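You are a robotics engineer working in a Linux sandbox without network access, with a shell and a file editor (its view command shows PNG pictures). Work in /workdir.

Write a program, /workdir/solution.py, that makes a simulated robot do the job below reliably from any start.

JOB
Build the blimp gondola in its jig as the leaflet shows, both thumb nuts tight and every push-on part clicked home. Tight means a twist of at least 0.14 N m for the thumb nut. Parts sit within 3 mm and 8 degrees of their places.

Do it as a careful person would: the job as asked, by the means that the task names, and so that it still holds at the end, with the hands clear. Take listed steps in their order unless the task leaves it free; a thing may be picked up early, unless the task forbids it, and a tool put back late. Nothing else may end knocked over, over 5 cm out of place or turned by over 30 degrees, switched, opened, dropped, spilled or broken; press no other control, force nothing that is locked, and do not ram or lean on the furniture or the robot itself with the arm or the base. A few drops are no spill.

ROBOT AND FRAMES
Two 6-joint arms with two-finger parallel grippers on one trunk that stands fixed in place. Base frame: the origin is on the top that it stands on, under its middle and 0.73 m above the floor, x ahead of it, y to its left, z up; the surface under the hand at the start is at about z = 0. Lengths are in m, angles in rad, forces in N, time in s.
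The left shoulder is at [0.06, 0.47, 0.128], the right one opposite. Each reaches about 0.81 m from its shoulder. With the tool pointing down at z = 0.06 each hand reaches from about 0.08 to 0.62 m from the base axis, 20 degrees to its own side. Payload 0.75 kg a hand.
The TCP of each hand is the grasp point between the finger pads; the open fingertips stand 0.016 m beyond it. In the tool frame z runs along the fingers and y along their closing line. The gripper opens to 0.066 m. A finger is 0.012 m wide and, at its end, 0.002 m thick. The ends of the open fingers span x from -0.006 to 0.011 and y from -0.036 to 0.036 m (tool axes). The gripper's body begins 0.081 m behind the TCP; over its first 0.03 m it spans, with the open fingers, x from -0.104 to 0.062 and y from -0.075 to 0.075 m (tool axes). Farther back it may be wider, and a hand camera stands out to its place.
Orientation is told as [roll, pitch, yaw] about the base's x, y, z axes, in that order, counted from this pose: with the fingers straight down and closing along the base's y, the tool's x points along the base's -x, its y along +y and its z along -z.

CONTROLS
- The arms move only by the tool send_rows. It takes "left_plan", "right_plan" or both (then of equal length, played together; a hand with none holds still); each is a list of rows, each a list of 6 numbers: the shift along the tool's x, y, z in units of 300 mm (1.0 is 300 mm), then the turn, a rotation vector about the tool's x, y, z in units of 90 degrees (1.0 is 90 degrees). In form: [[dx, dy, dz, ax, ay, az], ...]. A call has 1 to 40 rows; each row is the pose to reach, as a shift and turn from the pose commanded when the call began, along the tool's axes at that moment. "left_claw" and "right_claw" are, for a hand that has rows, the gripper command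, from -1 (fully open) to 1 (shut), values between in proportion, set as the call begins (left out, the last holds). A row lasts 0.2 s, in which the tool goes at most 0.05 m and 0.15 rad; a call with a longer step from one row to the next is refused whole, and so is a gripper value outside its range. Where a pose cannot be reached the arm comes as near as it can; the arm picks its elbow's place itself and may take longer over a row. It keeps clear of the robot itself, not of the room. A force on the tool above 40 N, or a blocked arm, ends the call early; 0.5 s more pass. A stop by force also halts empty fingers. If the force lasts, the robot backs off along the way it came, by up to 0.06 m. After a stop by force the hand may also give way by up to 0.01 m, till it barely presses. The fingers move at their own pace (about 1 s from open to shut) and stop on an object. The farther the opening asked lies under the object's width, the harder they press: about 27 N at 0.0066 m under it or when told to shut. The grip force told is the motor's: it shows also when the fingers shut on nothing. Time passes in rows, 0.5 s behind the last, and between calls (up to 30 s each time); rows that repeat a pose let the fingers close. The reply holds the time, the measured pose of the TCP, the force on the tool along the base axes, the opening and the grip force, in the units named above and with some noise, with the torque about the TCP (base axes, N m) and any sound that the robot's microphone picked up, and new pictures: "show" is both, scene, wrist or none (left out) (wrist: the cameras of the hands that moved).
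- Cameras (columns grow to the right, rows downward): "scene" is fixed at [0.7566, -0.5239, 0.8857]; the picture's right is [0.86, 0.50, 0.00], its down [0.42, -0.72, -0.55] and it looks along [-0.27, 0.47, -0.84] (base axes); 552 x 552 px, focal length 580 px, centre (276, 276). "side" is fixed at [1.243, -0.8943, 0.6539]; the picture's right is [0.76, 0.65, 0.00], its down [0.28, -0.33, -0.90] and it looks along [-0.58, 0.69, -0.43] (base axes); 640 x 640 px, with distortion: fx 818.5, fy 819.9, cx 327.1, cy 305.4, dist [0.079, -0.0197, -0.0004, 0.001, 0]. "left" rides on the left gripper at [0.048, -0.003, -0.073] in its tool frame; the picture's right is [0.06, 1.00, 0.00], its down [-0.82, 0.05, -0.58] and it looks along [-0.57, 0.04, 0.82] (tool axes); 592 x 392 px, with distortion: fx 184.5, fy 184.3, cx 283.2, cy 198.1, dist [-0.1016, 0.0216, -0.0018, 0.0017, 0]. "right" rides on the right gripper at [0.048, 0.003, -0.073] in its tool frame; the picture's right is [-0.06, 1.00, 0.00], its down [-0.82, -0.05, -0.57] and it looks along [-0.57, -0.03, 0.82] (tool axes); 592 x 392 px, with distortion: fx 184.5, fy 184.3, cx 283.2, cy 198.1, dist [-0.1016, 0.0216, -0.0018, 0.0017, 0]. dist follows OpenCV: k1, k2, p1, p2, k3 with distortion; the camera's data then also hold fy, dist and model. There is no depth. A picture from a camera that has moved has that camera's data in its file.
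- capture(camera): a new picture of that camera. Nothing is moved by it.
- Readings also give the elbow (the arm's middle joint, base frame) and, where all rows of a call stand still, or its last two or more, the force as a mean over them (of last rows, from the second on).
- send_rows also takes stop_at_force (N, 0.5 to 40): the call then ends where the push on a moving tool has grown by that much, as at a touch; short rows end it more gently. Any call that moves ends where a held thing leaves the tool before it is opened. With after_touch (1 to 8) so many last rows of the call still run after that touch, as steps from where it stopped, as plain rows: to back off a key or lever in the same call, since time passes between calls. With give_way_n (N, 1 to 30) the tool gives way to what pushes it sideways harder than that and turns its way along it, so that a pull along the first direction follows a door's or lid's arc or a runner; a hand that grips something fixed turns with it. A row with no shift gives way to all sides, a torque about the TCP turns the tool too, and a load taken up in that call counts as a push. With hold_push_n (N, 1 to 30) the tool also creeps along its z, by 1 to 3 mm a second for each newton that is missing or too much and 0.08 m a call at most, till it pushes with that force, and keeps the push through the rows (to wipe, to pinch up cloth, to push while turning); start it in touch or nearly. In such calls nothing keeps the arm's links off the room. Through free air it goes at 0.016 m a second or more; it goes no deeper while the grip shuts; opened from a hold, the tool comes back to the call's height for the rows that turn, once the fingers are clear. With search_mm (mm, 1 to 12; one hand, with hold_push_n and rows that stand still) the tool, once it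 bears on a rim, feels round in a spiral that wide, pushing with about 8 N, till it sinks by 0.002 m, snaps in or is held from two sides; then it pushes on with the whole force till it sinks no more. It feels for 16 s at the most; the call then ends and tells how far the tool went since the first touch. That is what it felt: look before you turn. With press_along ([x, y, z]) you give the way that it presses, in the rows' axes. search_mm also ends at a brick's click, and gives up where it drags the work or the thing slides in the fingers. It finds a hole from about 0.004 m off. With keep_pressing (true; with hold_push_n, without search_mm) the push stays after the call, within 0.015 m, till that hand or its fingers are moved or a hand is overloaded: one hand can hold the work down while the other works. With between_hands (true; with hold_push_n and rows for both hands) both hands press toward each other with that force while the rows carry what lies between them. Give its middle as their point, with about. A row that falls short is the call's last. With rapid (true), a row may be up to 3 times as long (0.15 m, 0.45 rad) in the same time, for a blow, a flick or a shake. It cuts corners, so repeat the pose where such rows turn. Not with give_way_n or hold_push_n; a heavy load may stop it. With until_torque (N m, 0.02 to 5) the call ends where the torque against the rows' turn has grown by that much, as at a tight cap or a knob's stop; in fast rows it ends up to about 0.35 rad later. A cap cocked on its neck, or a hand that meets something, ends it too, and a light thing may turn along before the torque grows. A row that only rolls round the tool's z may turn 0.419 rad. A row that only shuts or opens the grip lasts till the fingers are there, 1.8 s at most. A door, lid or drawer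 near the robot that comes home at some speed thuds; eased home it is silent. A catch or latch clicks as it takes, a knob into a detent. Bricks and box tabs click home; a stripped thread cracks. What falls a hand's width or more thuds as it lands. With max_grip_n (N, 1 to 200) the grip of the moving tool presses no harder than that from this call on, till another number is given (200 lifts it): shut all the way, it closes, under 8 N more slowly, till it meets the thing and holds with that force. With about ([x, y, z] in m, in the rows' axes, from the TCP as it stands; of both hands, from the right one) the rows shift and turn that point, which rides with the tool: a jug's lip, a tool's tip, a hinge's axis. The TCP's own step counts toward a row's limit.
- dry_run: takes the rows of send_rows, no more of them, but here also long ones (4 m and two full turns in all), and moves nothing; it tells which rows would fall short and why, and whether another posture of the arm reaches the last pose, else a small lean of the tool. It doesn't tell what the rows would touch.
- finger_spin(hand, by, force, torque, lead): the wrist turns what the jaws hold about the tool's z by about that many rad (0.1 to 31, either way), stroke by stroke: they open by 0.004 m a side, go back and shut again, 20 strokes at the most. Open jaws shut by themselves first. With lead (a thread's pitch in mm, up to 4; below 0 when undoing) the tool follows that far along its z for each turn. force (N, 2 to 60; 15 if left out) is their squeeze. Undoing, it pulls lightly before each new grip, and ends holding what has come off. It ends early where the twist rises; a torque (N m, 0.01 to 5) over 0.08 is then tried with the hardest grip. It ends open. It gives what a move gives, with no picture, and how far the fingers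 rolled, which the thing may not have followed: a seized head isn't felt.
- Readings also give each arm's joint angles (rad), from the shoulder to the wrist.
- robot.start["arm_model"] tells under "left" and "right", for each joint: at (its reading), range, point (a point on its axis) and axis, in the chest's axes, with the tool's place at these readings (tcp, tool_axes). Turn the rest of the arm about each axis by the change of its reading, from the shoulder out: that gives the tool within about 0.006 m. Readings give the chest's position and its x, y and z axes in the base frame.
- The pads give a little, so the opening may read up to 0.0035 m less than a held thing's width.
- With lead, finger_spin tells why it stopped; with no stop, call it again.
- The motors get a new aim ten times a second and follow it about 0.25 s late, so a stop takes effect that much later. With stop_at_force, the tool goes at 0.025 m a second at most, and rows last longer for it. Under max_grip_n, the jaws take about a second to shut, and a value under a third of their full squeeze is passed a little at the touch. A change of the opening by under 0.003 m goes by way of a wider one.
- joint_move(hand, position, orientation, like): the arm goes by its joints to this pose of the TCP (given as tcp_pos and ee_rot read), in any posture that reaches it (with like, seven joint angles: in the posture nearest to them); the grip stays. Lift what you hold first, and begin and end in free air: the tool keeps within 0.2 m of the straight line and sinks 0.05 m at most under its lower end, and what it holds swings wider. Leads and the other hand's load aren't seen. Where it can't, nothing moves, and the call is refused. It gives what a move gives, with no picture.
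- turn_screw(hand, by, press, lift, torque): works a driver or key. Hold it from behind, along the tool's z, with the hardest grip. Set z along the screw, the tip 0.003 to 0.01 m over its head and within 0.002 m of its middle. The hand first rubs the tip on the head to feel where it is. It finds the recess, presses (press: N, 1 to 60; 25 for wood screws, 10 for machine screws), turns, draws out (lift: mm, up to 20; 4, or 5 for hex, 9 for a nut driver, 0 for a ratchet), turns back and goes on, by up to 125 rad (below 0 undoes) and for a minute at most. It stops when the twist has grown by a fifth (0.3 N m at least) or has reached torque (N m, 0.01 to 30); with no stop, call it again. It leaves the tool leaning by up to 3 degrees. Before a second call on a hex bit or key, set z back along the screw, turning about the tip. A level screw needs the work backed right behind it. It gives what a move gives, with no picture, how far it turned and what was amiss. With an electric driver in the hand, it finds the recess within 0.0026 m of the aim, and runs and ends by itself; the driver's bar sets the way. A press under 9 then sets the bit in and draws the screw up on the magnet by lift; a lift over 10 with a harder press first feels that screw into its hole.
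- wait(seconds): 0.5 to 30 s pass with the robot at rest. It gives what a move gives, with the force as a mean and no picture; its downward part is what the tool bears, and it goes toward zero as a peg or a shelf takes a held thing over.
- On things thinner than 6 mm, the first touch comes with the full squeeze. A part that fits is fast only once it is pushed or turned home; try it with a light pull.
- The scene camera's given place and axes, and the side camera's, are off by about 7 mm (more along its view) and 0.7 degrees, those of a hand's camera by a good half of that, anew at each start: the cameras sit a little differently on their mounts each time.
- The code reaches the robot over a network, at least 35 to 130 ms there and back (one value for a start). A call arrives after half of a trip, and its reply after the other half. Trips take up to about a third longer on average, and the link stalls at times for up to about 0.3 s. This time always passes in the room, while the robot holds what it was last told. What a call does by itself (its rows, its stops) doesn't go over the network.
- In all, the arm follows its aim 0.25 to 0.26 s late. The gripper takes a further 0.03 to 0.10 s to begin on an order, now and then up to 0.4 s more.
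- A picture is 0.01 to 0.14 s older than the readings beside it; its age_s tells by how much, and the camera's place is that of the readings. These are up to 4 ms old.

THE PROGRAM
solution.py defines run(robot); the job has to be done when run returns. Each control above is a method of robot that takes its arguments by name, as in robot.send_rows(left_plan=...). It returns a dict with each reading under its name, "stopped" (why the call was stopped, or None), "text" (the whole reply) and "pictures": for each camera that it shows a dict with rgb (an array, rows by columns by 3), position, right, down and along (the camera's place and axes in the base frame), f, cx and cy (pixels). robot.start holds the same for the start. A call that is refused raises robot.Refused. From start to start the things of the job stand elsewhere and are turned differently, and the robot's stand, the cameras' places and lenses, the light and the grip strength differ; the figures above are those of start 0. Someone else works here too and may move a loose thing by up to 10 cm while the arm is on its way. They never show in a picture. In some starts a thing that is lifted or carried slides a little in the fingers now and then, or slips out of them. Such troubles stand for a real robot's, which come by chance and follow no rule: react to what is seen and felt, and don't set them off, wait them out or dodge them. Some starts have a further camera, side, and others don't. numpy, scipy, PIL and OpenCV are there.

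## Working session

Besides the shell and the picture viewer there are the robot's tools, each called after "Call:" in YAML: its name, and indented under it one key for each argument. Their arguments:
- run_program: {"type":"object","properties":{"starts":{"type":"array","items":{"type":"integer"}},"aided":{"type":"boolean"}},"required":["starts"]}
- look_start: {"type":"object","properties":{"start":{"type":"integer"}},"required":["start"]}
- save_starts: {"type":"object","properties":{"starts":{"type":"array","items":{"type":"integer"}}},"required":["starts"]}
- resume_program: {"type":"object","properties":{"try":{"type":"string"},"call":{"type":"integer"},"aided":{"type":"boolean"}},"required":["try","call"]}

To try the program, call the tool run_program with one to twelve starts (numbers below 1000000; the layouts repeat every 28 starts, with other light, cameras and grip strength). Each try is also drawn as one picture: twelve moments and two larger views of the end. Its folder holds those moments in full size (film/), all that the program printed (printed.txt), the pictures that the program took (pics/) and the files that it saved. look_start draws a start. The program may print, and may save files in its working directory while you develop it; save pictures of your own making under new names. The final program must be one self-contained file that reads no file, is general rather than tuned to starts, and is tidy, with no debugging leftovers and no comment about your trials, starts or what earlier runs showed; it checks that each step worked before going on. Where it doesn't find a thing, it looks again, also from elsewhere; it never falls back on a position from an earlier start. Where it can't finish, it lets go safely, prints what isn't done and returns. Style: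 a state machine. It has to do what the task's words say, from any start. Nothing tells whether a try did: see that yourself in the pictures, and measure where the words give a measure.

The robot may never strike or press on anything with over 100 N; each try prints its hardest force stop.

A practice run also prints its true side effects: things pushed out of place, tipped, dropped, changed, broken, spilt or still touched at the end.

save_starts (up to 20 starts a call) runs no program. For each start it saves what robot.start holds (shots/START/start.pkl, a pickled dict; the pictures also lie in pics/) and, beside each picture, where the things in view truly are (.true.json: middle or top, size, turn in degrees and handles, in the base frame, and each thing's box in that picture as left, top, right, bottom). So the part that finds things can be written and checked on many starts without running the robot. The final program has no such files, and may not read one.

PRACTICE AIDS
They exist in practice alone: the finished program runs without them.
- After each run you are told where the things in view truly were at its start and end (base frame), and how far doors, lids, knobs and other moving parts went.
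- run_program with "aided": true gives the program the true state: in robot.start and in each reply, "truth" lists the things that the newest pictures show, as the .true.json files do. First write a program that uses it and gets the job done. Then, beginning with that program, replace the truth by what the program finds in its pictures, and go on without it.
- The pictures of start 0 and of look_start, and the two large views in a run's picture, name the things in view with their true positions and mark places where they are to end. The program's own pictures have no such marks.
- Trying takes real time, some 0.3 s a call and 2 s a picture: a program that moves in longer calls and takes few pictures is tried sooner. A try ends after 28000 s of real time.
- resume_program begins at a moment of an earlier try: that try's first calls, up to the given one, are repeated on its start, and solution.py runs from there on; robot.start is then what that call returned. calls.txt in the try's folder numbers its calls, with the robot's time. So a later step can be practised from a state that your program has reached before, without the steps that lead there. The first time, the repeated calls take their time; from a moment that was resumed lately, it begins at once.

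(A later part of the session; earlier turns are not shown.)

```bash
cd /workdir/src; cat g_world.py h_space.py
```

```text
OFFSETS, FLEX, BASE, WANDER, MOUNT = slice(0, 6), slice(6, 9), slice(9, 15), slice(15, 21), slice(21, 27)
ARM_DOUBT = np.r_[0.012, 0.015, 0.015, 0.035, 0.035, 0.04, 0.01, 0.015, 0.03, [0.004] * 3, 0.005, 0.005, 0.003,
                  [0.0015] * 3, [0.0004] * 3, [0.005] * 3, [0.003] * 3]
SCENE_DOUBT = np.r_[[0.012] * 3, [0.01] * 3]
# What one picture may show amiss: a small twist of a thing, and an outline that is swollen by part of a pixel.
MODEL_DOUBT = np.r_[[0.001] * 3, [0.00012] * 3, 0.4]
# How well a picture shows a thing's plainest edges (0 to 1), how many of all its edge points it bears out, and of how many.
Fit = collections.namedtuple("Fit", "score support count")


def base_shift(hand, errors):
    return nudged(frame(None, SHOULDERS[hand]), errors[BASE]) @ frame(None, -SHOULDERS[hand])


def corrected(hand, joints, read, errors):
    """Where a tool truly is that reads like this."""
    elbow, wrist, tool = links(hand, joints)
    out = np.array([np.cos(joints[0]), np.sin(joints[0]), 0])
    levers = np.array([wrist - SHOULDERS[hand], wrist - elbow, tool[:3, 3] - wrist]) @ out
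    bent = joints + errors[OFFSETS]
    bent[[1, 2, 4]] += errors[FLEX] * levers
    return nudged(base_shift(hand, errors) @ forward(hand, bent) @ inverse(tool) @ read, errors[WANDER])


def carried(offset):
    """Turns a twist about one point into the same motion about a point this far from it."""
    matrix = np.eye(6)
    matrix[3:, :3] = np.cross(offset, np.eye(3))
    return matrix


def settle(view, edges, rows, places, rates, camera, pivot, doubt, twist):
    """Lets a guessed twist of one thing settle on the edges near by: its merit, the twist, and what the edges tell."""
    prior = np.linalg.inv(doubt)
    for reach in (3.0, 2.0):
        start = twist
        pixels = view.project(camera, places + np.cross(start[:3], places - pivot) + start[3:])
        offsets, quality = find_edges(view, edges, pixels, reach, rows)
        for scale in (reach / 2, 0.7):
            weights = quality / (1 + ((offsets - rates @ (twist - start)) / scale) ** 2) ** 2
            weighted = rates.T * weights * min(1.0, 60 / len(rows))
            twist = np.linalg.solve(prior + weighted @ rates, weighted @ (offsets + rates @ start))
    return weights.mean() - 0.004 * twist @ prior @ twist, twist, weighted @ rates


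def fit_of(things, fits):
    """The fit of some things taken together."""
    rows = np.array([fits[thing] for thing in things if thing in fits] or [Fit(0.0, 0.0, 0)])
    return Fit(np.average(rows[:, 0], weights=rows[:, 2] + 1), *rows[:, 1:].sum(0))


class Thing:
    """A thing on the table, in the gondola or in a hand; in a hand its pose counts from the tool."""

    def __init__(self, kind, pose=None):
        self.kind, self.shape = kind, SHAPES[kind]
        self.pose, self.hand = pose, None


class World:
    """A Kalman filter over the errors of arms and cameras and the poses of all things, fed by edges in pictures."""

    def __init__(self, start):
        self.reading = start
        self.errors = {"left": np.zeros(27), "right": np.zeros(27), "scene": np.zeros(6)}
        self.slots = {"left": slice(0, 27), "right": slice(27, 54), "scene": slice(54, 60)}
        self.covariance = np.diag(np.r_[ARM_DOUBT, ARM_DOUBT, SCENE_DOUBT] ** 2)
        self.things, self.leaflet = [], None
        self.mounts = {hand: inverse(tool_in(start, hand)) @ View(start["pictures"][hand]).told for hand in HANDS}

    def note(self, reply):
        """Takes in new readings; the small error that no model explains is forgotten as an arm moves on."""
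        for hand in HANDS:
            kept = np.exp(-np.linalg.norm(joints_in(reply, hand) - joints_in(self.reading, hand)))
            rows = np.arange(len(self.covariance))[self.slots[hand]][WANDER]
            self.errors[hand][WANDER] *= kept
            self.covariance[rows] *= kept
            self.covariance[:, rows] *= kept
            self.covariance[rows, rows] += (1 - kept ** 2) * ARM_DOUBT[WANDER] ** 2
        self.reading = reply

    def put(self, thing, pose, doubt, hand=None, link=np.zeros((6, 0))):
        """Gives a thing a new pose; the link tells how it moves with the other entries of the filter."""
        if thing not in self.slots:
            self.slots[thing] = slice(len(self.covariance), len(self.covariance) + 6)
            self.covariance = np.pad(self.covariance, (0, 6))
        if thing not in self.things:
            self.things.append(thing)
        slot, link = self.slots[thing], np.pad(link, ((0, 0), (0, len(self.covariance) - link.shape[1])))
        shared = link @ self.covariance
        self.covariance[slot], self.covariance[:, slot] = shared, shared.T
        self.covariance[slot, slot] = shared @ link.T + doubt
        thing.pose, thing.hand = pose, hand

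    def put_on(self, thing, pose, doubt, base):
        link = np.zeros((6, len(self.covariance)))
        link[:, self.slots[base]] = carried(pose[:3, 3] - base.pose[:3, 3])
        self.put(thing, pose, doubt, link=link)

    def forget(self, thing):
        slot = self.slots.pop(thing)
        self.things.remove(thing)
        self.covariance = np.delete(np.delete(self.covariance, slot, 0), slot, 1)
        self.slots = {key: rows if rows.start < slot.start else slice(rows.start - 6, rows.stop - 6)
                      for key, rows in self.slots.items()}

    def at(self, reading):
        """The world as it is known now, with the arms as they stood at an earlier reading."""
        earlier = copy.copy(self)
        earlier.reading = reading
        return earlier

    def spot(self, thing, pose, source, view):
        """Puts a thing on the table where a camera saw it, so that it shares that camera's error."""
        camera, of_camera = self.sensitivity(source, lambda change: self.camera(source, view, change))
        sight, turns = pose[:3, 3] - camera[:3, 3], period(thing.kind) > 0
        level = np.diag([0.0, 0, turns, 1, 1, 1])
        level[3:, 5] -= sight / sight[2]
        self.put(thing, pose, flat_doubt(0.003, 0.06 * turns), link=level @ carried(sight) @ of_camera)

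    def loosen(self, things, doubt):
        """Allows for these things having moved as one, about the origin of the first or the pads that hold it."""
        link = np.zeros((len(self.covariance), 6))
        for thing in things:
            link[self.slots[thing]] = carried(thing.pose[:3, 3] - (PAD if thing.hand else things[0].pose[:3, 3]))
        self.covariance += link @ doubt @ link.T

    def belief(self):
        return copy.deepcopy(self.errors), self.covariance.copy(), [thing.pose for thing in self.things]

    def believe(self, belief):
        self.errors, self.covariance = copy.deepcopy(belief[0]), belief[1].copy()
        for thing, pose in zip(self.things, belief[2]):
            thing.pose = pose

    def tool(self, hand, change=0.0):
        return corrected(hand, joints_in(self.reading, hand), tool_in(self.reading, hand), self.errors[hand] + change)

    def camera(self, source, view, change=0.0):
        errors = self.errors[source] + change
        if source == "scene":
            return nudged(view.told, errors)
        return self.tool(source, change) @ nudged(self.mounts[source], errors[MOUNT])

    def where(self, thing):
        return thing.pose if thing.hand is None else self.tool(thing.hand) @ thing.pose

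    def joints_for(self, hand, poses):
        """The joint readings at which the tool truly has these poses."""
        return solve(hand, inverse(base_shift(hand, self.errors[hand])) @ poses) - self.errors[hand][OFFSETS]

    def tool_at(self, hand, joints):
        return base_shift(hand, self.errors[hand]) @ forward(hand, joints + self.errors[hand][OFFSETS])

    def link_balls(self, hand, joints):
        """Where the balls that fill an arm's links truly are at many joint readings."""
        return apply(base_shift(hand, self.errors[hand]), arm_points(hand, joints + self.errors[hand][OFFSETS]))

    def screens(self, source):
        """What else hides things from a camera: the leaflet and a hand's own fingers."""
        bodies = [] if self.leaflet is None else [(SHAPES["leaflet"], self.leaflet)]
        if source in HANDS:
            tool, half = self.tool(source), self.reading[source + "_grip_width"] / 2
            bodies += [(shape, tool @ frame(None, (0, side * half, 0))) for shape, side in zip(FINGERS, SIDES)]
        return bodies

    def bodies(self, source, without=None):
        return [(thing.shape, self.where(thing)) for thing in self.things if thing is not without] + self.screens(source)

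    def sensitivity(self, source, pose_at):
        """How a pose turns and shifts with each entry of the filter."""
        matrix, steps = np.zeros((6, len(self.covariance))), np.eye(len(self.errors[source])) * 1e-5
        pose = pose_at(0.0)
        matrix[:, self.slots[source]] = np.transpose([twist_between(pose, pose_at(step)) for step in steps]) / 1e-5
        return pose, matrix

    def relations(self, source, view):
        """For each thing, how it seems to move before the camera with each entry of the filter."""
        camera, of_camera = self.sensitivity(source, lambda change: self.camera(source, view, change))
        matrices = []
        for thing in self.things:
            origin = self.where(thing)[:3, 3]
            matrix = -carried(origin - camera[:3, 3]) @ of_camera
            if thing.hand is None:
                matrix[:, self.slots[thing]] += np.eye(6)
            else:
                tool, of_tool = self.sensitivity(thing.hand, lambda change: self.tool(thing.hand, change))
                matrix += carried(origin - tool[:3, 3]) @ of_tool
                matrix[:, self.slots[thing]] += np.kron(np.eye(2), tool[:3, :3])
            matrices.append(matrix)
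        return matrices

    def advance(self, change):
        for source in self.errors:
            self.errors[source] += change[self.slots[source]]
        for thing in self.things:
            thing.pose = nudged(thing.pose, change[self.slots[thing]])

    def edges(self, source, view):
        """The expected edges, their places, and how far each moves across itself with a twist of its thing."""
        camera, bodies = self.camera(source, view), self.bodies(source)
        edges = Edges(view, camera, bodies, range(len(self.things)), spacing=3.0 if source == "scene" else 4.0)
        poses = np.array([pose for _, pose in bodies])
        points = edges.places(poses)
        across = np.einsum("nij,nj->ni", view.slopes(camera, points)[1], edges.across)
        return edges, points, np.c_[np.cross(points - poses[edges.body, :3, 3], across), across]

    def align(self, source, view, relations):
        """Searches widely for each thing whose place in the picture is unsure, the largest first."""
        camera, (edges, points, rates) = self.camera(source, view), self.edges(source, view)
        change, covariance = np.zeros(len(self.covariance)), self.covariance
        counts = np.bincount(edges.body[edges.clear], minlength=len(self.things))
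        for index in np.argsort(-counts)[:np.count_nonzero(counts >= 8)]:
            rows, relation = np.flatnonzero(edges.body == index), relations[index]
            rows = rows[::1 + len(rows) // 400]
            doubt, pose = relation @ covariance @ relation.T, self.where(self.things[index])
            wobble = np.sqrt(np.einsum("ni,ij,nj->", rates[rows], doubt, rates[rows]) / len(rows))
            if wobble > 0.7:
                moved, clear = nudged(pose, relation @ change), edges.clear[rows]
                places, pivot = apply(moved @ inverse(pose), points[rows]), moved[:3, 3]
                guesses = [np.zeros(6)] + [best_twist(view, edges, rows[clear], places[clear], camera, pivot, wide * doubt, 500)[0]
                                           for wide in (1.0, 4.0)]
                guesses += list(RANDOM.multivariate_normal(np.zeros(6), doubt, 30 * bool(self.things[index].hand and wobble > 3)))
                score, twist, information = max((settle(view, edges, rows, places, rates[rows], camera, pivot, doubt, guess)
                                                 for guess in guesses), key=lambda fit: fit[0])
                if score > 0.15:
                    gain = covariance @ relation.T @ np.linalg.inv(np.eye(6) + information @ doubt)
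                    change = change + gain @ (information + np.linalg.inv(doubt)) @ twist
                    covariance = covariance - gain @ information @ relation @ covariance
        return change

    def observe(self, source, view, suspects=()):
        """Takes in a picture, and tries whether a suspect group of things has moved further than expected."""
        before = self.belief()
        fits = self.correct(source, view)
        for things, doubt in suspects:
            score, support, count = fit_of(things, fits)
            if count and (things[0].hand or score < 0.33):
                plain = self.belief()
                self.believe(before)
                self.loosen(things, doubt)
                loose, other = self.belief(), self.correct(source, view)
                if fit_of(things, other).support - support > 0.55 * np.sqrt(count) + 0.035 * count:
                    trace("moved more", things[0].kind, np.array(fit_of(things, fits)), np.array(fit_of(things, other)))
                    before, fits = loose, other
                else:
                    self.believe(plain)
        return fits

    def correct(self, source, view):
        """Corrects everything by one picture and tells how well each thing in it agrees with its expected edges."""
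        relations = self.relations(source, view)
        total = self.align(source, view, relations)
        self.advance(total)
        unity, fits = np.eye(len(total)), {}
        for reach in (3.0, 2.0):
            edges, _, rates = self.edges(source, view)
            if not len(edges):
                return {}
            offsets, quality = find_edges(view, edges, edges.pixels, reach)
            groups = {index: np.flatnonzero(edges.body == index) for index in np.unique(edges.body)}
            step, swells, slopes = np.zeros(len(total)), np.zeros(len(self.things)), np.c_[rates, edges.swell]
            for scale in (reach / 2, reach / 3, 0.6):
                information, pull, fits = np.zeros_like(unity), np.zeros(len(total)), {}
                for index, rows in groups.items():
                    thing, relation, clear = self.things[index], relations[index], edges.clear[rows]
                    rest = offsets[rows] - rates[rows] @ (relation @ step)
                    weights = quality[rows] / (1 + ((rest - swells[index] * edges.swell[rows]) / scale) ** 2) ** 2
                    fits[thing] = Fit(weights[clear].mean() if clear.sum() >= 8 else 2 * weights.mean(), weights.sum(), len(rows))
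                    if fits[thing].score > 0.15:
                        weighted = slopes[rows].T * weights / 0.5 ** 2
                        weighted = np.linalg.solve(np.eye(7) + weighted @ slopes[rows] * MODEL_DOUBT ** 2, weighted)
                        swells[index] = MODEL_DOUBT[6] ** 2 * weighted[6] @ rest
                        information += relation.T @ (weighted[:6] @ rates[rows]) @ relation
                        pull += relation.T @ (weighted[:6] @ offsets[rows])
                system = unity + self.covariance @ information
                step = np.linalg.solve(system, self.covariance @ pull - total)
            self.advance(step)
            total += step
        covariance = np.linalg.solve(system, self.covariance)
        self.covariance = (covariance + covariance.T) / 2
        return fits
MAP_ORIGIN, MAP_SIZE = np.array([-0.02, -0.62]), (1280, 880)
MARGINS = (0, 1, 4, 7, 11, 16)
LINK_GAPS = (0.006, 0.008, 0.014, 0.024)
ROOMY = 4
# Balls that fill the links: 0 for the upper arm or 1 for the forearm, then x, y, z and radius.
LINK_BALLS = np.array([(link, x, side * y, z, radius) for side in SIDES for link, x, y, z, radius in
                       [(0, 0, 10, z, 15) for z in range(100, 281, 20)] + [(0, x, 20, 300, 22) for x in (0, 25, 50)]
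                       + [(1, 0, np.interp(z, (50, 120), (28, 12)), z, np.interp(z, (50, 120), (22, 15))) for z in range(0, 200, 20)]
                       + [(1, 0, 15, z, 25) for z in range(210, 301, 22)]]) * [1, MM, MM, MM, MM]
HEADROOM = np.array([0.001, 0.003, 0.006])


def hand_points(opening):
    """Points on the hand in the tool's axes, and for each a grade of how much room it needs."""
    rows = []
    for z, back, front, inner, outer in ((16, -3, 8, 0, 2), (9, -5, 10, 0.6, 4), (1, -8, 12, 1.2, 8), (-8, -11, 15, 2, 12),
                                         (-18, -15, 19, 3, 17), (-30, -22, 26, 4, 23), (-44, -29, 30, 5, 27)):
        rows += [(x, side * (opening / MM / 2 + y), z, int(z < 0)) for side in SIDES for y in (inner, outer)
                 for x in np.linspace(back, front, 3 if z > 0 else 4)]
    rows += [(x, y, z, 2) for x, z in ((-22, -60), (0, -60), (22, -60)) for y in range(-80, 81, 16)]
    rows += [(x, y, z, 2) for x, z in ((40, -72), (62, -72), (62, -95)) for y in (-10, 0, 10)]
    rows += [(x, y, z, 2) for x, z in ((-50, -85), (-80, -82), (-107, -88), (-112, -130)) for y in (-24, -8, 8, 24)]
    rows += [(x, y, z, 2) for x in (-35, 35) for y in (-45, 0, 45) for z in (-100, -140, -190)]
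    rows = np.array(rows)
    return rows[:, :3] * MM, rows[:, 3].astype(int)


def arm_points(hand, joints):
    """The middles of the balls that fill upper arm and forearm, for many postures at once."""
    link, x, y, z, _ = LINK_BALLS.T
    swing, upper = joints[:, :1], joints[:, 1:2]
    angle = upper + link * joints[:, 2:3]
    out = np.cos(angle) * x + np.sin(angle) * z + link * (np.cos(upper) * UPPER_ARM[0] + np.sin(upper) * UPPER_ARM[2])
    up = np.cos(angle) * z - np.sin(angle) * x + link * (np.cos(upper) * UPPER_ARM[2] - np.sin(upper) * UPPER_ARM[0])
    return SHOULDERS[hand] + np.dstack([np.cos(swing) * out - np.sin(swing) * y, np.sin(swing) * out + np.cos(swing) * y, up])


def map_cells(points):
    return np.round((points[..., :2] - MAP_ORIGIN) / MM).astype(np.int32)


class Space:
    """The height in mm of everything on the table, widened by several margins."""

    def __init__(self, bodies, leaflet, clutter, widest=0.0):
        heights, self.to_sheet = clutter.copy(), inverse(leaflet @ frame(rot_y(-0.452)))
        for back in range(0, 260, 4):
            corners = [(-x * MM, y, 0) for x in (back - 4, back + 4) for y in (-0.217, 0.217)]
            self.draw(heights, apply(leaflet, corners), min(2.07 * back + 8, 280, 620 - 2.3 * back))
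        self.wall = np.clip(widest + 0.075, 0.615, 0.655)
        for near, far, top in ((self.wall, 1.0, 900), (-0.51, -1.0, 260)):
            self.draw(heights, np.array(list(itertools.product((0.2, 1.0), (near, far)))), top)
        for shape, pose in bodies:
            for solid in shape.solids:
                corners = apply(pose, solid.corners)
                self.draw(heights, corners, corners[:, 2].max() / MM, [apply(pose, cut.corners) for cut in solid.cuts])
        self.layers = np.array(list(itertools.accumulate(np.diff(MARGINS), grown, initial=heights)))

    @staticmethod
    def draw(heights, corners, top, cuts=()):
        cells = np.clip(map_cells(corners), 0, np.array(MAP_SIZE[::-1]) - 1)
        x, y, width, height = cv2.boundingRect(cells)
        patch = np.zeros((height, width), np.int16)
        cv2.fillConvexPoly(patch, cv2.convexHull(cells - [x, y]).astype(np.int32), round(top))
        for cut in cuts:
            cv2.fillConvexPoly(patch, cv2.convexHull(map_cells(cut) - [x, y]).astype(np.int32), round(cut[:, 2].min() / MM))
        np.maximum(heights[y:y + height, x:x + width], patch, out=heights[y:y + height, x:x + width])

    def room(self, points, grades):
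        """For each set of points 0 if it touches something, up to ROOMY if it has room to spare."""
        cells = np.clip(map_cells(points), 0, np.array(MAP_SIZE[::-1]) - 1)
        lowest = (points[..., 2] - HEADROOM[grades]) / MM
        return sum((lowest > self.layers[grades + spare, cells[..., 1], cells[..., 0]]).all(-1) for spare in range(ROOMY))

    def room_for(self, balls, tools, points, grades):
        """The same for an arm in many postures, with these points riding on its tool."""
        arm = apply(self.to_sheet, balls)
        gaps = np.minimum(np.linalg.norm(arm - np.clip(arm, [0, -0.212, 0], [0, 0.212, 0.302]), axis=2), self.wall - balls[..., 1])
        riding = np.einsum("nij,pj->npi", tools[:, :3, :3], points) + tools[:, None, :3, 3]
        return np.minimum(self.room(riding, grades), np.digitize((gaps - LINK_BALLS[:, 4]).min(1), LINK_GAPS))
```

```bash
cd /workdir/src; cat i_planning.py j_arm.py
```

```text
TIP_CORNERS = np.array([(-0.003, 0, 0.016), (0.008, 0, 0.016)])
LEANS = np.radians(np.arange(-35, 64, 3.5))
FULL_OPENING = 0.066
HOVER = 0.04
REGRASP_COST = 3.0

# Where the pads take a part, in mm and degrees; a hold that doesn't fit is good only for moving it on the table.
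Hold = collections.namedtuple("Hold", "x y z heading width cost fits", defaults=(0.0, True))
HOLDS = {
    "hull": [Hold(x, 0, 10, 0, 56, abs(x + 3) / 15) for x in (-33, -18, -3, 12, 27)]
            + [Hold(18, 0, 38, a, 5, 2.5) for a in range(0, 180, 20)],
    "battery": [Hold(x, 0, 13, 0, 34, abs(x) / 10) for x in (-22, -12, 0, 12, 22)] + [Hold(0, 0, 8, 90, 62, 4, False)],
    "slug": [Hold(0, 0, 20, 0, 14)],
    "spacer": [Hold(0, 0, 6, 0, 14), Hold(0, 0, 9, 0, 14, 0.5), Hold(-2, 0, 9, 0, 14, 2, False)],
    "boom": [Hold(0, s * y, 3, 90, 12, y / 40, y > 40) for s in SIDES for y in (5, 20, 48, 70)]
            + [Hold(0, s * 100, 14, a, 8, 2 + abs(a) / 15, False) for s in SIDES for a in (-30, -15, 0, 15, 30)],
    "board": [Hold(x, 0, 2, 0, 50, abs(x) / 10) for x in (-15, 0, 15)] + [Hold(0, 0, 4, 90, 32, 2)],
    "nut": [Hold(0, 0, 3, 0, 22), Hold(0, 0, 5, 0, 22, 0.2), Hold(-3, 0, 6, 0, 22, 2, False)],
    "fin": [Hold(-3, 0, 6, 0, 6), Hold(-6, 0, 16, 0, 6, 1), Hold(-10, 0, 26, 0, 6, 2.5), Hold(-15, 0, 35, 0, 6, 5)],
    "camera": [Hold(0, 0, 10, 0, 24), Hold(2, 0, 16, 0, 24, 0.5), Hold(6, 0, 16, 0, 24, 1.2), Hold(6, 0, 19, 0, 24, 2.5),
               Hold(3, 0, 15, 90, 26, 2), Hold(3, 0, 18, 90, 26, 3)],
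    "gyro": [Hold(0, 0, 10, 0, 26), Hold(0, 0, 10, 90, 16, 0.5)],
    "green pod": [Hold(0, 0, 4, 0, 24), Hold(0, 0, 17, 0, 18, 1)],
    "duct": [Hold(0, 0, 10, 0, 58), Hold(0, 0, 16, 0, 58, 0.7)],
    "black propeller": [Hold(0, 0, 9, a, 14, abs(a - 90) / 90) for a in range(0, 180, 15)],
}
HOLDS.update({"radio": HOLDS["gyro"], "red pod": HOLDS["green pod"], "orange propeller": HOLDS["black propeller"]})
Move = collections.namedtuple("Move", "hand grasp source target final")


class Grasp:
    """A pose of the tool in a part's axes, leaning about the closing line, with its lowest tip at the hold's height."""

    def __init__(self, hold, flipped, lean):
        rotation = aimed(np.zeros(3), np.radians(hold.heading) + flipped * np.pi, lean)[:3, :3]
        position = np.array([hold.x, hold.y, hold.z]) * MM
        position -= np.r_[(rotation @ PAD)[:2], (TIP_CORNERS @ rotation[2]).min()]
        self.tool, self.hold, self.lean, self.width = frame(rotation, position), hold, lean, hold.width * MM
        self.opening, self.release = min(self.width + 0.013, FULL_OPENING), self.width + 0.008
        self.cost = hold.cost + (lean / 0.55) ** 2 + 0.5 * (lean < 0)


def grasps_of(kind):
    """All grasps in which a part stays clear of the gripper's body."""
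    def clear(grasp):
        x, _, z = apply(inverse(grasp.tool), SHAPES[kind].points).T
        return ((z > np.where(np.abs(x) < 0.027, -0.055, -0.067)) | (x > 0.068)).all()

    flips = (0, 1) if period(kind) > np.pi else (0,)
    leans = LEANS if len(HOLDS[kind]) * len(equivalents(period(kind))) < 10 else LEANS[::2]
    return list(filter(clear, (Grasp(hold, flipped, lean) for hold in HOLDS[kind] for flipped in flips for lean in leans)))


def equivalents(spacing):
    """The turns about the vertical that leave a part as good as it was."""
    return np.array([flat(0, 0, yaw) for yaw in np.arange(0, 2 * np.pi - 0.01, spacing or np.pi / 12)])


def tool_costs(world, space, hand, tools, opening):
    """How awkward each of many tool poses is; infinite where the arm can't hold it or come down to it."""
    poses = tools.reshape(-1, 4, 4)
    joints, higher = world.joints_for(hand, poses), world.joints_for(hand, frame(None, UP * HOVER) @ poses)
    costs = np.full(len(joints), np.inf)
    rows = np.flatnonzero(within_limits(joints) & within_limits(higher) & (np.abs(joints - higher).max(1) < 0.6))
    for some in np.array_split(rows, 1 + len(rows) // 1000) if len(rows) else ():
        q = joints[some]
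        room = space.room_for(world.link_balls(hand, q), poses[some], *hand_points(opening))
        strain = (np.maximum(0.8 - q[:, 2], 0) / 0.3) ** 2 + (np.maximum(0.6 - q[:, 4], 0) / 0.3) ** 2
        costs[some] = np.array([np.inf, 9.0, 2.5, 0.6, 0.0])[room] + strain + 0.3 * q[:, 3] ** 2 + 0.02 * q[:, 5] ** 2
    return costs.reshape(tools.shape[:-2])


class Options:
    """What each hand and grasp costs on a part at each of some poses, turned as suits that grasp best."""

    def __init__(self, world, space, kind, grasps, poses, final=False):
        def cost(hand, grasp):
            openings = ((grasp.release, 0), (grasp.width, 5)) if final else ((grasp.opening, 0),)
            return np.min([tool_costs(world, space, hand, self.turned @ grasp.tool, opening) + toll for opening, toll in openings], 0)

        self.turned = np.asarray(poses)[:, None] @ equivalents(period(kind))
        costs = np.array([cost(hand, grasp) for hand in HANDS for grasp in grasps])
        self.costs, self.turns = costs.min(-1).T, costs.argmin(-1).T

    def pose(self, place, choice):
        return self.turned[place, self.turns[place, choice]]


def resting_places(space, thing, mat):
    """Poses on the free mat at which a part can be put down, in random order, and a cost for the tight ones."""
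    free = cv2.distanceTransform(np.uint8((space.layers[0] == 0) & mat), cv2.DIST_L2, 3) * MM
    outline = thing.shape.points[::1 + len(thing.shape.points) // 150]
    spots = np.array(list(itertools.product(np.arange(0.24, 0.65, 0.02), np.arange(-0.4, 0.45, 0.02), [0])))
    places = []
    for yaw in np.arange(0, max(period(thing.kind), 1e-3), np.pi / 12):
        cells = map_cells(spots[:, None] + outline @ rot_z(yaw).T)
        gaps = free[cells[..., 1], cells[..., 0]].min(1)
        places += [(x, y, yaw, max(0.025 - gap, 0) * 100) for (x, y, _), gap in zip(spots, gaps) if gap > 0.01]
    return RANDOM.permutation(places)


def plan_move(world, now, later, thing, goal, mat, shunned):
    """The cost of bringing a part to its goal, by way of the table if need be, and the first move of that plan.

    The part is fetched in the space of now and fitted in the space of later; where they differ, it must rest in between.
    """
    grasps = grasps_of(thing.kind)
    choices = list(itertools.product(HANDS, grasps))
    own = np.array([grasp.cost + 3 * sum(hand == move.hand and np.abs(grasp.tool - move.grasp.tool).max() < 0.15 for move in shunned)
                    for hand, grasp in choices])
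    first, last = Options(world, now, thing.kind, grasps, [thing.pose]), Options(world, later, thing.kind, grasps, [goal], True)
    fetching, fitting = first.costs[0] + own, np.where([grasp.hold.fits for _, grasp in choices], last.costs[0], np.inf)

    def plan(cost, end, place):
        k = (fetching + (fitting if end is last else end.costs[place])).argmin()
        return cost, Move(*choices[k], first.pose(0, k), end.pose(place, k), end is last)

    best = plan((fetching + fitting).min() if now is later else np.inf, last, 0)
    if best[0] < REGRASP_COST + 1.5 or thing.kind == "fin" or np.isinf(fetching.min() + fitting.min()):
        return best
    places, count = resting_places(now, thing, mat), 200000 // len(grasps) // len(equivalents(period(thing.kind)))
    for batch in np.array_split(places, 1 + len(places) // count) if len(places) else ():
        poses, toll = [flat(x, y, yaw) for x, y, yaw, _ in batch], REGRASP_COST + batch[:, 3]
        between = Options(world, now, thing.kind, grasps, poses)
        resting = between if now is later else Options(world, later, thing.kind, grasps, poses)
        there, onward = (between.costs + fetching).min(1) + toll, (resting.costs + fitting + own).min(1)
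        via = (between.costs + own + (onward + toll)[:, None]).min(0)
        totals = there + np.minimum(onward, (between.costs + via).min(1))
        best = min(best, plan(totals.min(), between, totals.argmin()), key=lambda option: option[0])
        if np.isfinite(best[0]):
            break
    return best


def plan_strokes(world, space, nut):
    """The hand, the grasp and the turns about the stud with which a nut is best screwed down."""
    yaws, plans = np.radians(np.arange(360, -360, -12)), []
    turned = nut @ np.array([flat(0, 0, yaw) for yaw in yaws])
    for hand, grasp in itertools.product(HANDS, grasps_of("nut")):
        costs = tool_costs(world, space, hand, turned @ grasp.tool, grasp.opening)
        for count in (19, 15, 13, 11, 9, 7, 5, 3):
            worst = np.lib.stride_tricks.sliding_window_view(costs, count).max(1)
            plans.append((worst.min() + grasp.cost + 22 / count, hand, grasp, yaws[worst.argmin():][:count]))
    return min(plans, key=lambda plan: plan[0])


def plan_lookout(world, space, spot, turn):
    """The nearer hand, and joint angles at which its camera looks at a spot on the table from one side; None if none."""
    hand = min(HANDS, key=lambda side: np.linalg.norm(spot - SHOULDERS[side][:2]))
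    heading = np.arctan2(*(spot - SHOULDERS[hand][:2])[::-1]) + turn
    tools = np.array([aimed(np.r_[spot - back * rot_z(heading)[:2, 0], height], heading, lean) for height in (0.11, 0.15)
                      for back, lean in ((0.05, 0.0), (0.04, -0.2), (0.08, 0.3), (0.12, 0.5), (0.17, 0.6))])
    costs = tool_costs(world, space, hand, tools, FULL_OPENING) + 0.1 * np.arange(len(tools))
    return hand, world.joints_for(hand, tools[costs.argmin()]) if costs.min() < 2.5 else None
PARKED = np.array([0.0, -0.45, 1.65, 0.0, 1.6, 0.0])
STIFFNESS = np.array([250.0, 245.0, 310.0, 110.0, 110.0, 110.0])
SAG = np.radians([[0, 0, 0], [2.6, 2.2, 0.9], [0, 1.25, 0.5], [0, 0, 0], [0, 0, 0.8], [0, 0, 0]])
DEAD_BAND = np.radians([0.12, 0.13, 0.1, 0.12, 0.14, 0.13])


def command_for(hand, joints, way=0.0):
    """What soft joints must be told to end at these angles, each coming in the given way (-1 to 1)."""
    elbow, wrist, tool = links(hand, joints)
    sag = SAG @ np.diff([SHOULDERS[hand], elbow, wrist, tool[:3, 3]], axis=0) @ [np.cos(joints[0]), np.sin(joints[0]), 0]
    return joints - sag + way * (DEAD_BAND + 0.52 * np.abs(sag))


def jacobian(hand, joints):
    tool = forward(hand, joints)
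    return np.transpose([twist_between(tool, forward(hand, joints + step)) for step in np.eye(6) * 1e-5]) / 1e-5


class Setback(Exception):
    """Something didn't go as it should, and the step has to be taken up anew."""


class Arm:
    """Moves one arm, and keeps track of the joint angles that it was last told."""

    def __init__(self, robot, world, hand):
        self.robot, self.world, self.hand = robot, world, hand
        self.command, self.anchored, self.trim = command_for(hand, self.joints()), False, np.zeros(3)
        self.heard = ""

    def joints(self):
        return solve(self.hand, tool_in(self.world.reading, self.hand))

    def tool(self):
        return self.world.tool(self.hand)

    def width(self):
        return self.world.reading[self.hand + "_grip_width"]

    def holds(self, width):
        return -0.005 < self.width() - width < 0.003 and self.world.reading[self.hand + "_grasp_force"] > 5

    def load(self):
        return next((thing for thing in self.world.things if thing.hand == self.hand), None)

    def call(self, control, **arguments):
        reply = getattr(self.robot, control)(**arguments)
        self.world.note(reply)
        self.heard += "".join(line for line in reply["text"].splitlines() if line.startswith("heard"))
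        return reply

    def anchor(self):
        """Rows are relative, so after a stop or a push the command is pinned down by an absolute move."""
        self.command = command_for(self.hand, self.joints())
        pose = forward(self.hand, self.command)
        self.call("joint_move", hand=self.hand, position=pose[:3, 3].tolist(),
                  orientation=Rotation.from_matrix(pose[:3, :3] @ TOOL_DOWN).as_euler("xyz").tolist(),
                  like=list(self.world.reading[self.hand + "_joint angles"]))
        self.anchored = True

    def play(self, path, opening=None, **options):
        """Commands these joint angles row by row."""
        if opening is not None:
            options[self.hand + "_claw"] = float(np.clip(1 - 2 * opening / FULL_OPENING, -1, 1))
        while True:
            start, before, rows = inverse(forward(self.hand, self.command)), self.joints(), []
            for joints in path[:40]:
                twist = twist_between(np.eye(4), start @ forward(self.hand, joints))
                if np.linalg.norm(twist[:3]) > 2.6:
                    break
                rows.append(np.r_[twist[3:] / 0.3, twist[:3] / (np.pi / 2)].tolist())
            self.command, path, was = path[len(rows) - 1], path[len(rows):], self.command
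            shown = {} if not path else {"show": "none"}
            reply = self.call("send_rows", **{self.hand + "_plan": rows, **options, **shown})
            if reply["stopped"] or "hold_push_n" in options:
                self.command, self.anchored = was + self.joints() - before, False
            if reply["stopped"] and "hold_push_n" not in options and "until_torque" not in options:
                raise Setback(f"the {self.hand} arm was stopped: {reply['stopped']}")
            if reply["stopped"] or not path:
                return reply

    def riding(self, opening):
        """Points on the hand and on what it holds, with the room that each needs."""
        points, grades = hand_points(opening)
        thing = self.load()
        if thing is not None:
            more = apply(thing.pose, thing.shape.points[::1 + len(thing.shape.points) // 200])
            points, grades = np.vstack([points, more]), np.r_[grades, np.ones(len(more), int)]
        return points, grades

    def travel(self, space, goal, opening=None, **options):
        """Goes to joint angles by the lowest arch that clears everything."""
        if not self.anchored:
            self.anchor()
        start, (points, grades) = self.joints(), self.riding(opening or self.width())

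        def lifted(joints, height):
            while apply(self.world.tool_at(self.hand, joints), points)[:, 2].min() < height and joints[2] > JOINT_LOW[2]:
                backing = joints[1] > -0.6 and joints[1] * abs(np.sin(joints[0])) > -0.25
                joints = joints - 0.02 * np.eye(6)[1 if backing else 2]
            return joints

        best = -1
        for height in (0.09, 0.11, 0.13, 0.16, 0.2, 0.25, 0.3, 0.36):
            ends = lifted(start, height), lifted(goal, height)
            lower = np.array(rows_between(self.hand, *ends, 0.008, 0.04)) + [0, 0.025, 0, 0, 0, 0]
            tools = np.array([self.world.tool_at(self.hand, joints) for joints in lower])
            room = space.room_for(self.world.link_balls(self.hand, lower), tools, points, grades).min()
            room *= tools[:, 2, 3].min() > height - 0.04
            if room > best or best == 0:
                best, (first, second) = room, ends
            if best == ROOMY:
                break
        trace("arch", height, best)
        self.trim = np.zeros(3)
        corners = [self.command, command_for(self.hand, first, np.sign(first - start)), command_for(self.hand, second),
                   command_for(self.hand, goal, np.sign(goal - second))]
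        path = [joints for a, b, step in zip(corners, corners[1:], (0.03, 0.045, 0.025))
                for joints in rows_between(self.hand, a, b, step) + [b]]
        return self.play(path + path[-1:], opening, **options)

    def follow(self, commands, **options):
        path, last = [], self.command
        for joints in commands:
            path, last = path + rows_between(self.hand, last, joints, swing=0.3 if "rapid" in options else 0.135), joints
        return self.play(path, **options)

    def sweep(self, poses, **options):
        """Leads the tool through these poses, one for each row."""
        if not self.anchored:
            self.anchor()
        start, way = self.joints(), self.world.joints_for(self.hand, np.array([self.tool()] + poses))
        recent = way[1:] - way[np.maximum(np.arange(len(poses)) - 3, 0)]
        slopes = jacobian(self.hand, start)
        trim = np.linalg.solve(slopes.T @ slopes + 0.05 ** 2 * np.eye(6), slopes[3:].T @ self.trim)
        commands = [command_for(self.hand, start + joints - way[0], np.clip(change / 0.001, -1, 1)) + trim
                    for joints, change in zip(way[1:], recent)]
        return self.follow(commands + commands[-1:], **options)

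    def glide(self, pose, step=0.008, free=True, **options):
        """Goes straight to a pose of the tool; in free air it learns by how much it misses."""
        if not self.anchored:
            self.anchor()
        here = self.tool()
        twist = twist_between(here, pose)
        count = int(max(np.linalg.norm(twist[3:]) / step, np.linalg.norm(twist[:3]) / 0.05)) + 1
        reply = self.sweep([nudged(here, twist * (k + 1) / count) for k in range(count)], **options)
        if free:
            self.trim += 0.35 * np.clip(pose[:3, 3] - self.tool()[:3, 3], -0.003, 0.003)
        return reply

    def miss(self, pose):
        """How far the tool is from a pose, sideways and in height."""
        offset = pose[:3, 3] - self.tool()[:3, 3]
        return np.hypot(*offset[:2]), abs(offset[2])

    def set_fingers(self, opening, **options):
        return self.play([self.command] * 6, opening, **options)

    def open_from(self, width, opening):
        """Lets go of a part; fingers that meet something come back from it, so as not to hold on by their backs."""
        self.set_fingers(opening)
        if self.width() < min(opening, FULL_OPENING) - 0.0015:
            trace("FINGERS BLOCKED", self.width(), opening)
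            self.set_fingers((self.width() + width) / 2)

    def press(self, force, hold=3, **options):
        """Bends the soft joints just so that the tool pushes straight down without tipping."""
        joints = self.joints()
        bend = jacobian(self.hand, joints)[5] * -force / STIFFNESS
        pushing = command_for(self.hand, joints, np.sign(bend) * 0.4) + bend
        return self.follow(list(np.linspace(self.command, pushing, int(force / 2.5) + 2)[1:]) + [pushing] * hold, **options)

    def relax(self, **options):
        """Takes all push off the tool."""
        if not self.anchored:
            self.anchor()
        resting = command_for(self.hand, self.joints(), [0, 0.5, 0, 0, 0, 0])
        return self.follow(list(np.linspace(self.command, resting, 4)[1:]) + [resting], **options)

    def search(self, force):
        """Feels for the hole whose rim the part bears on, and tells whether the part is now in it."""
        down = -forward(self.hand, self.command)[2, :3]
        return bool(self.play([self.command] * 8, hold_push_n=force, press_along=down.tolist(), search_mm=4)["stopped"])
```

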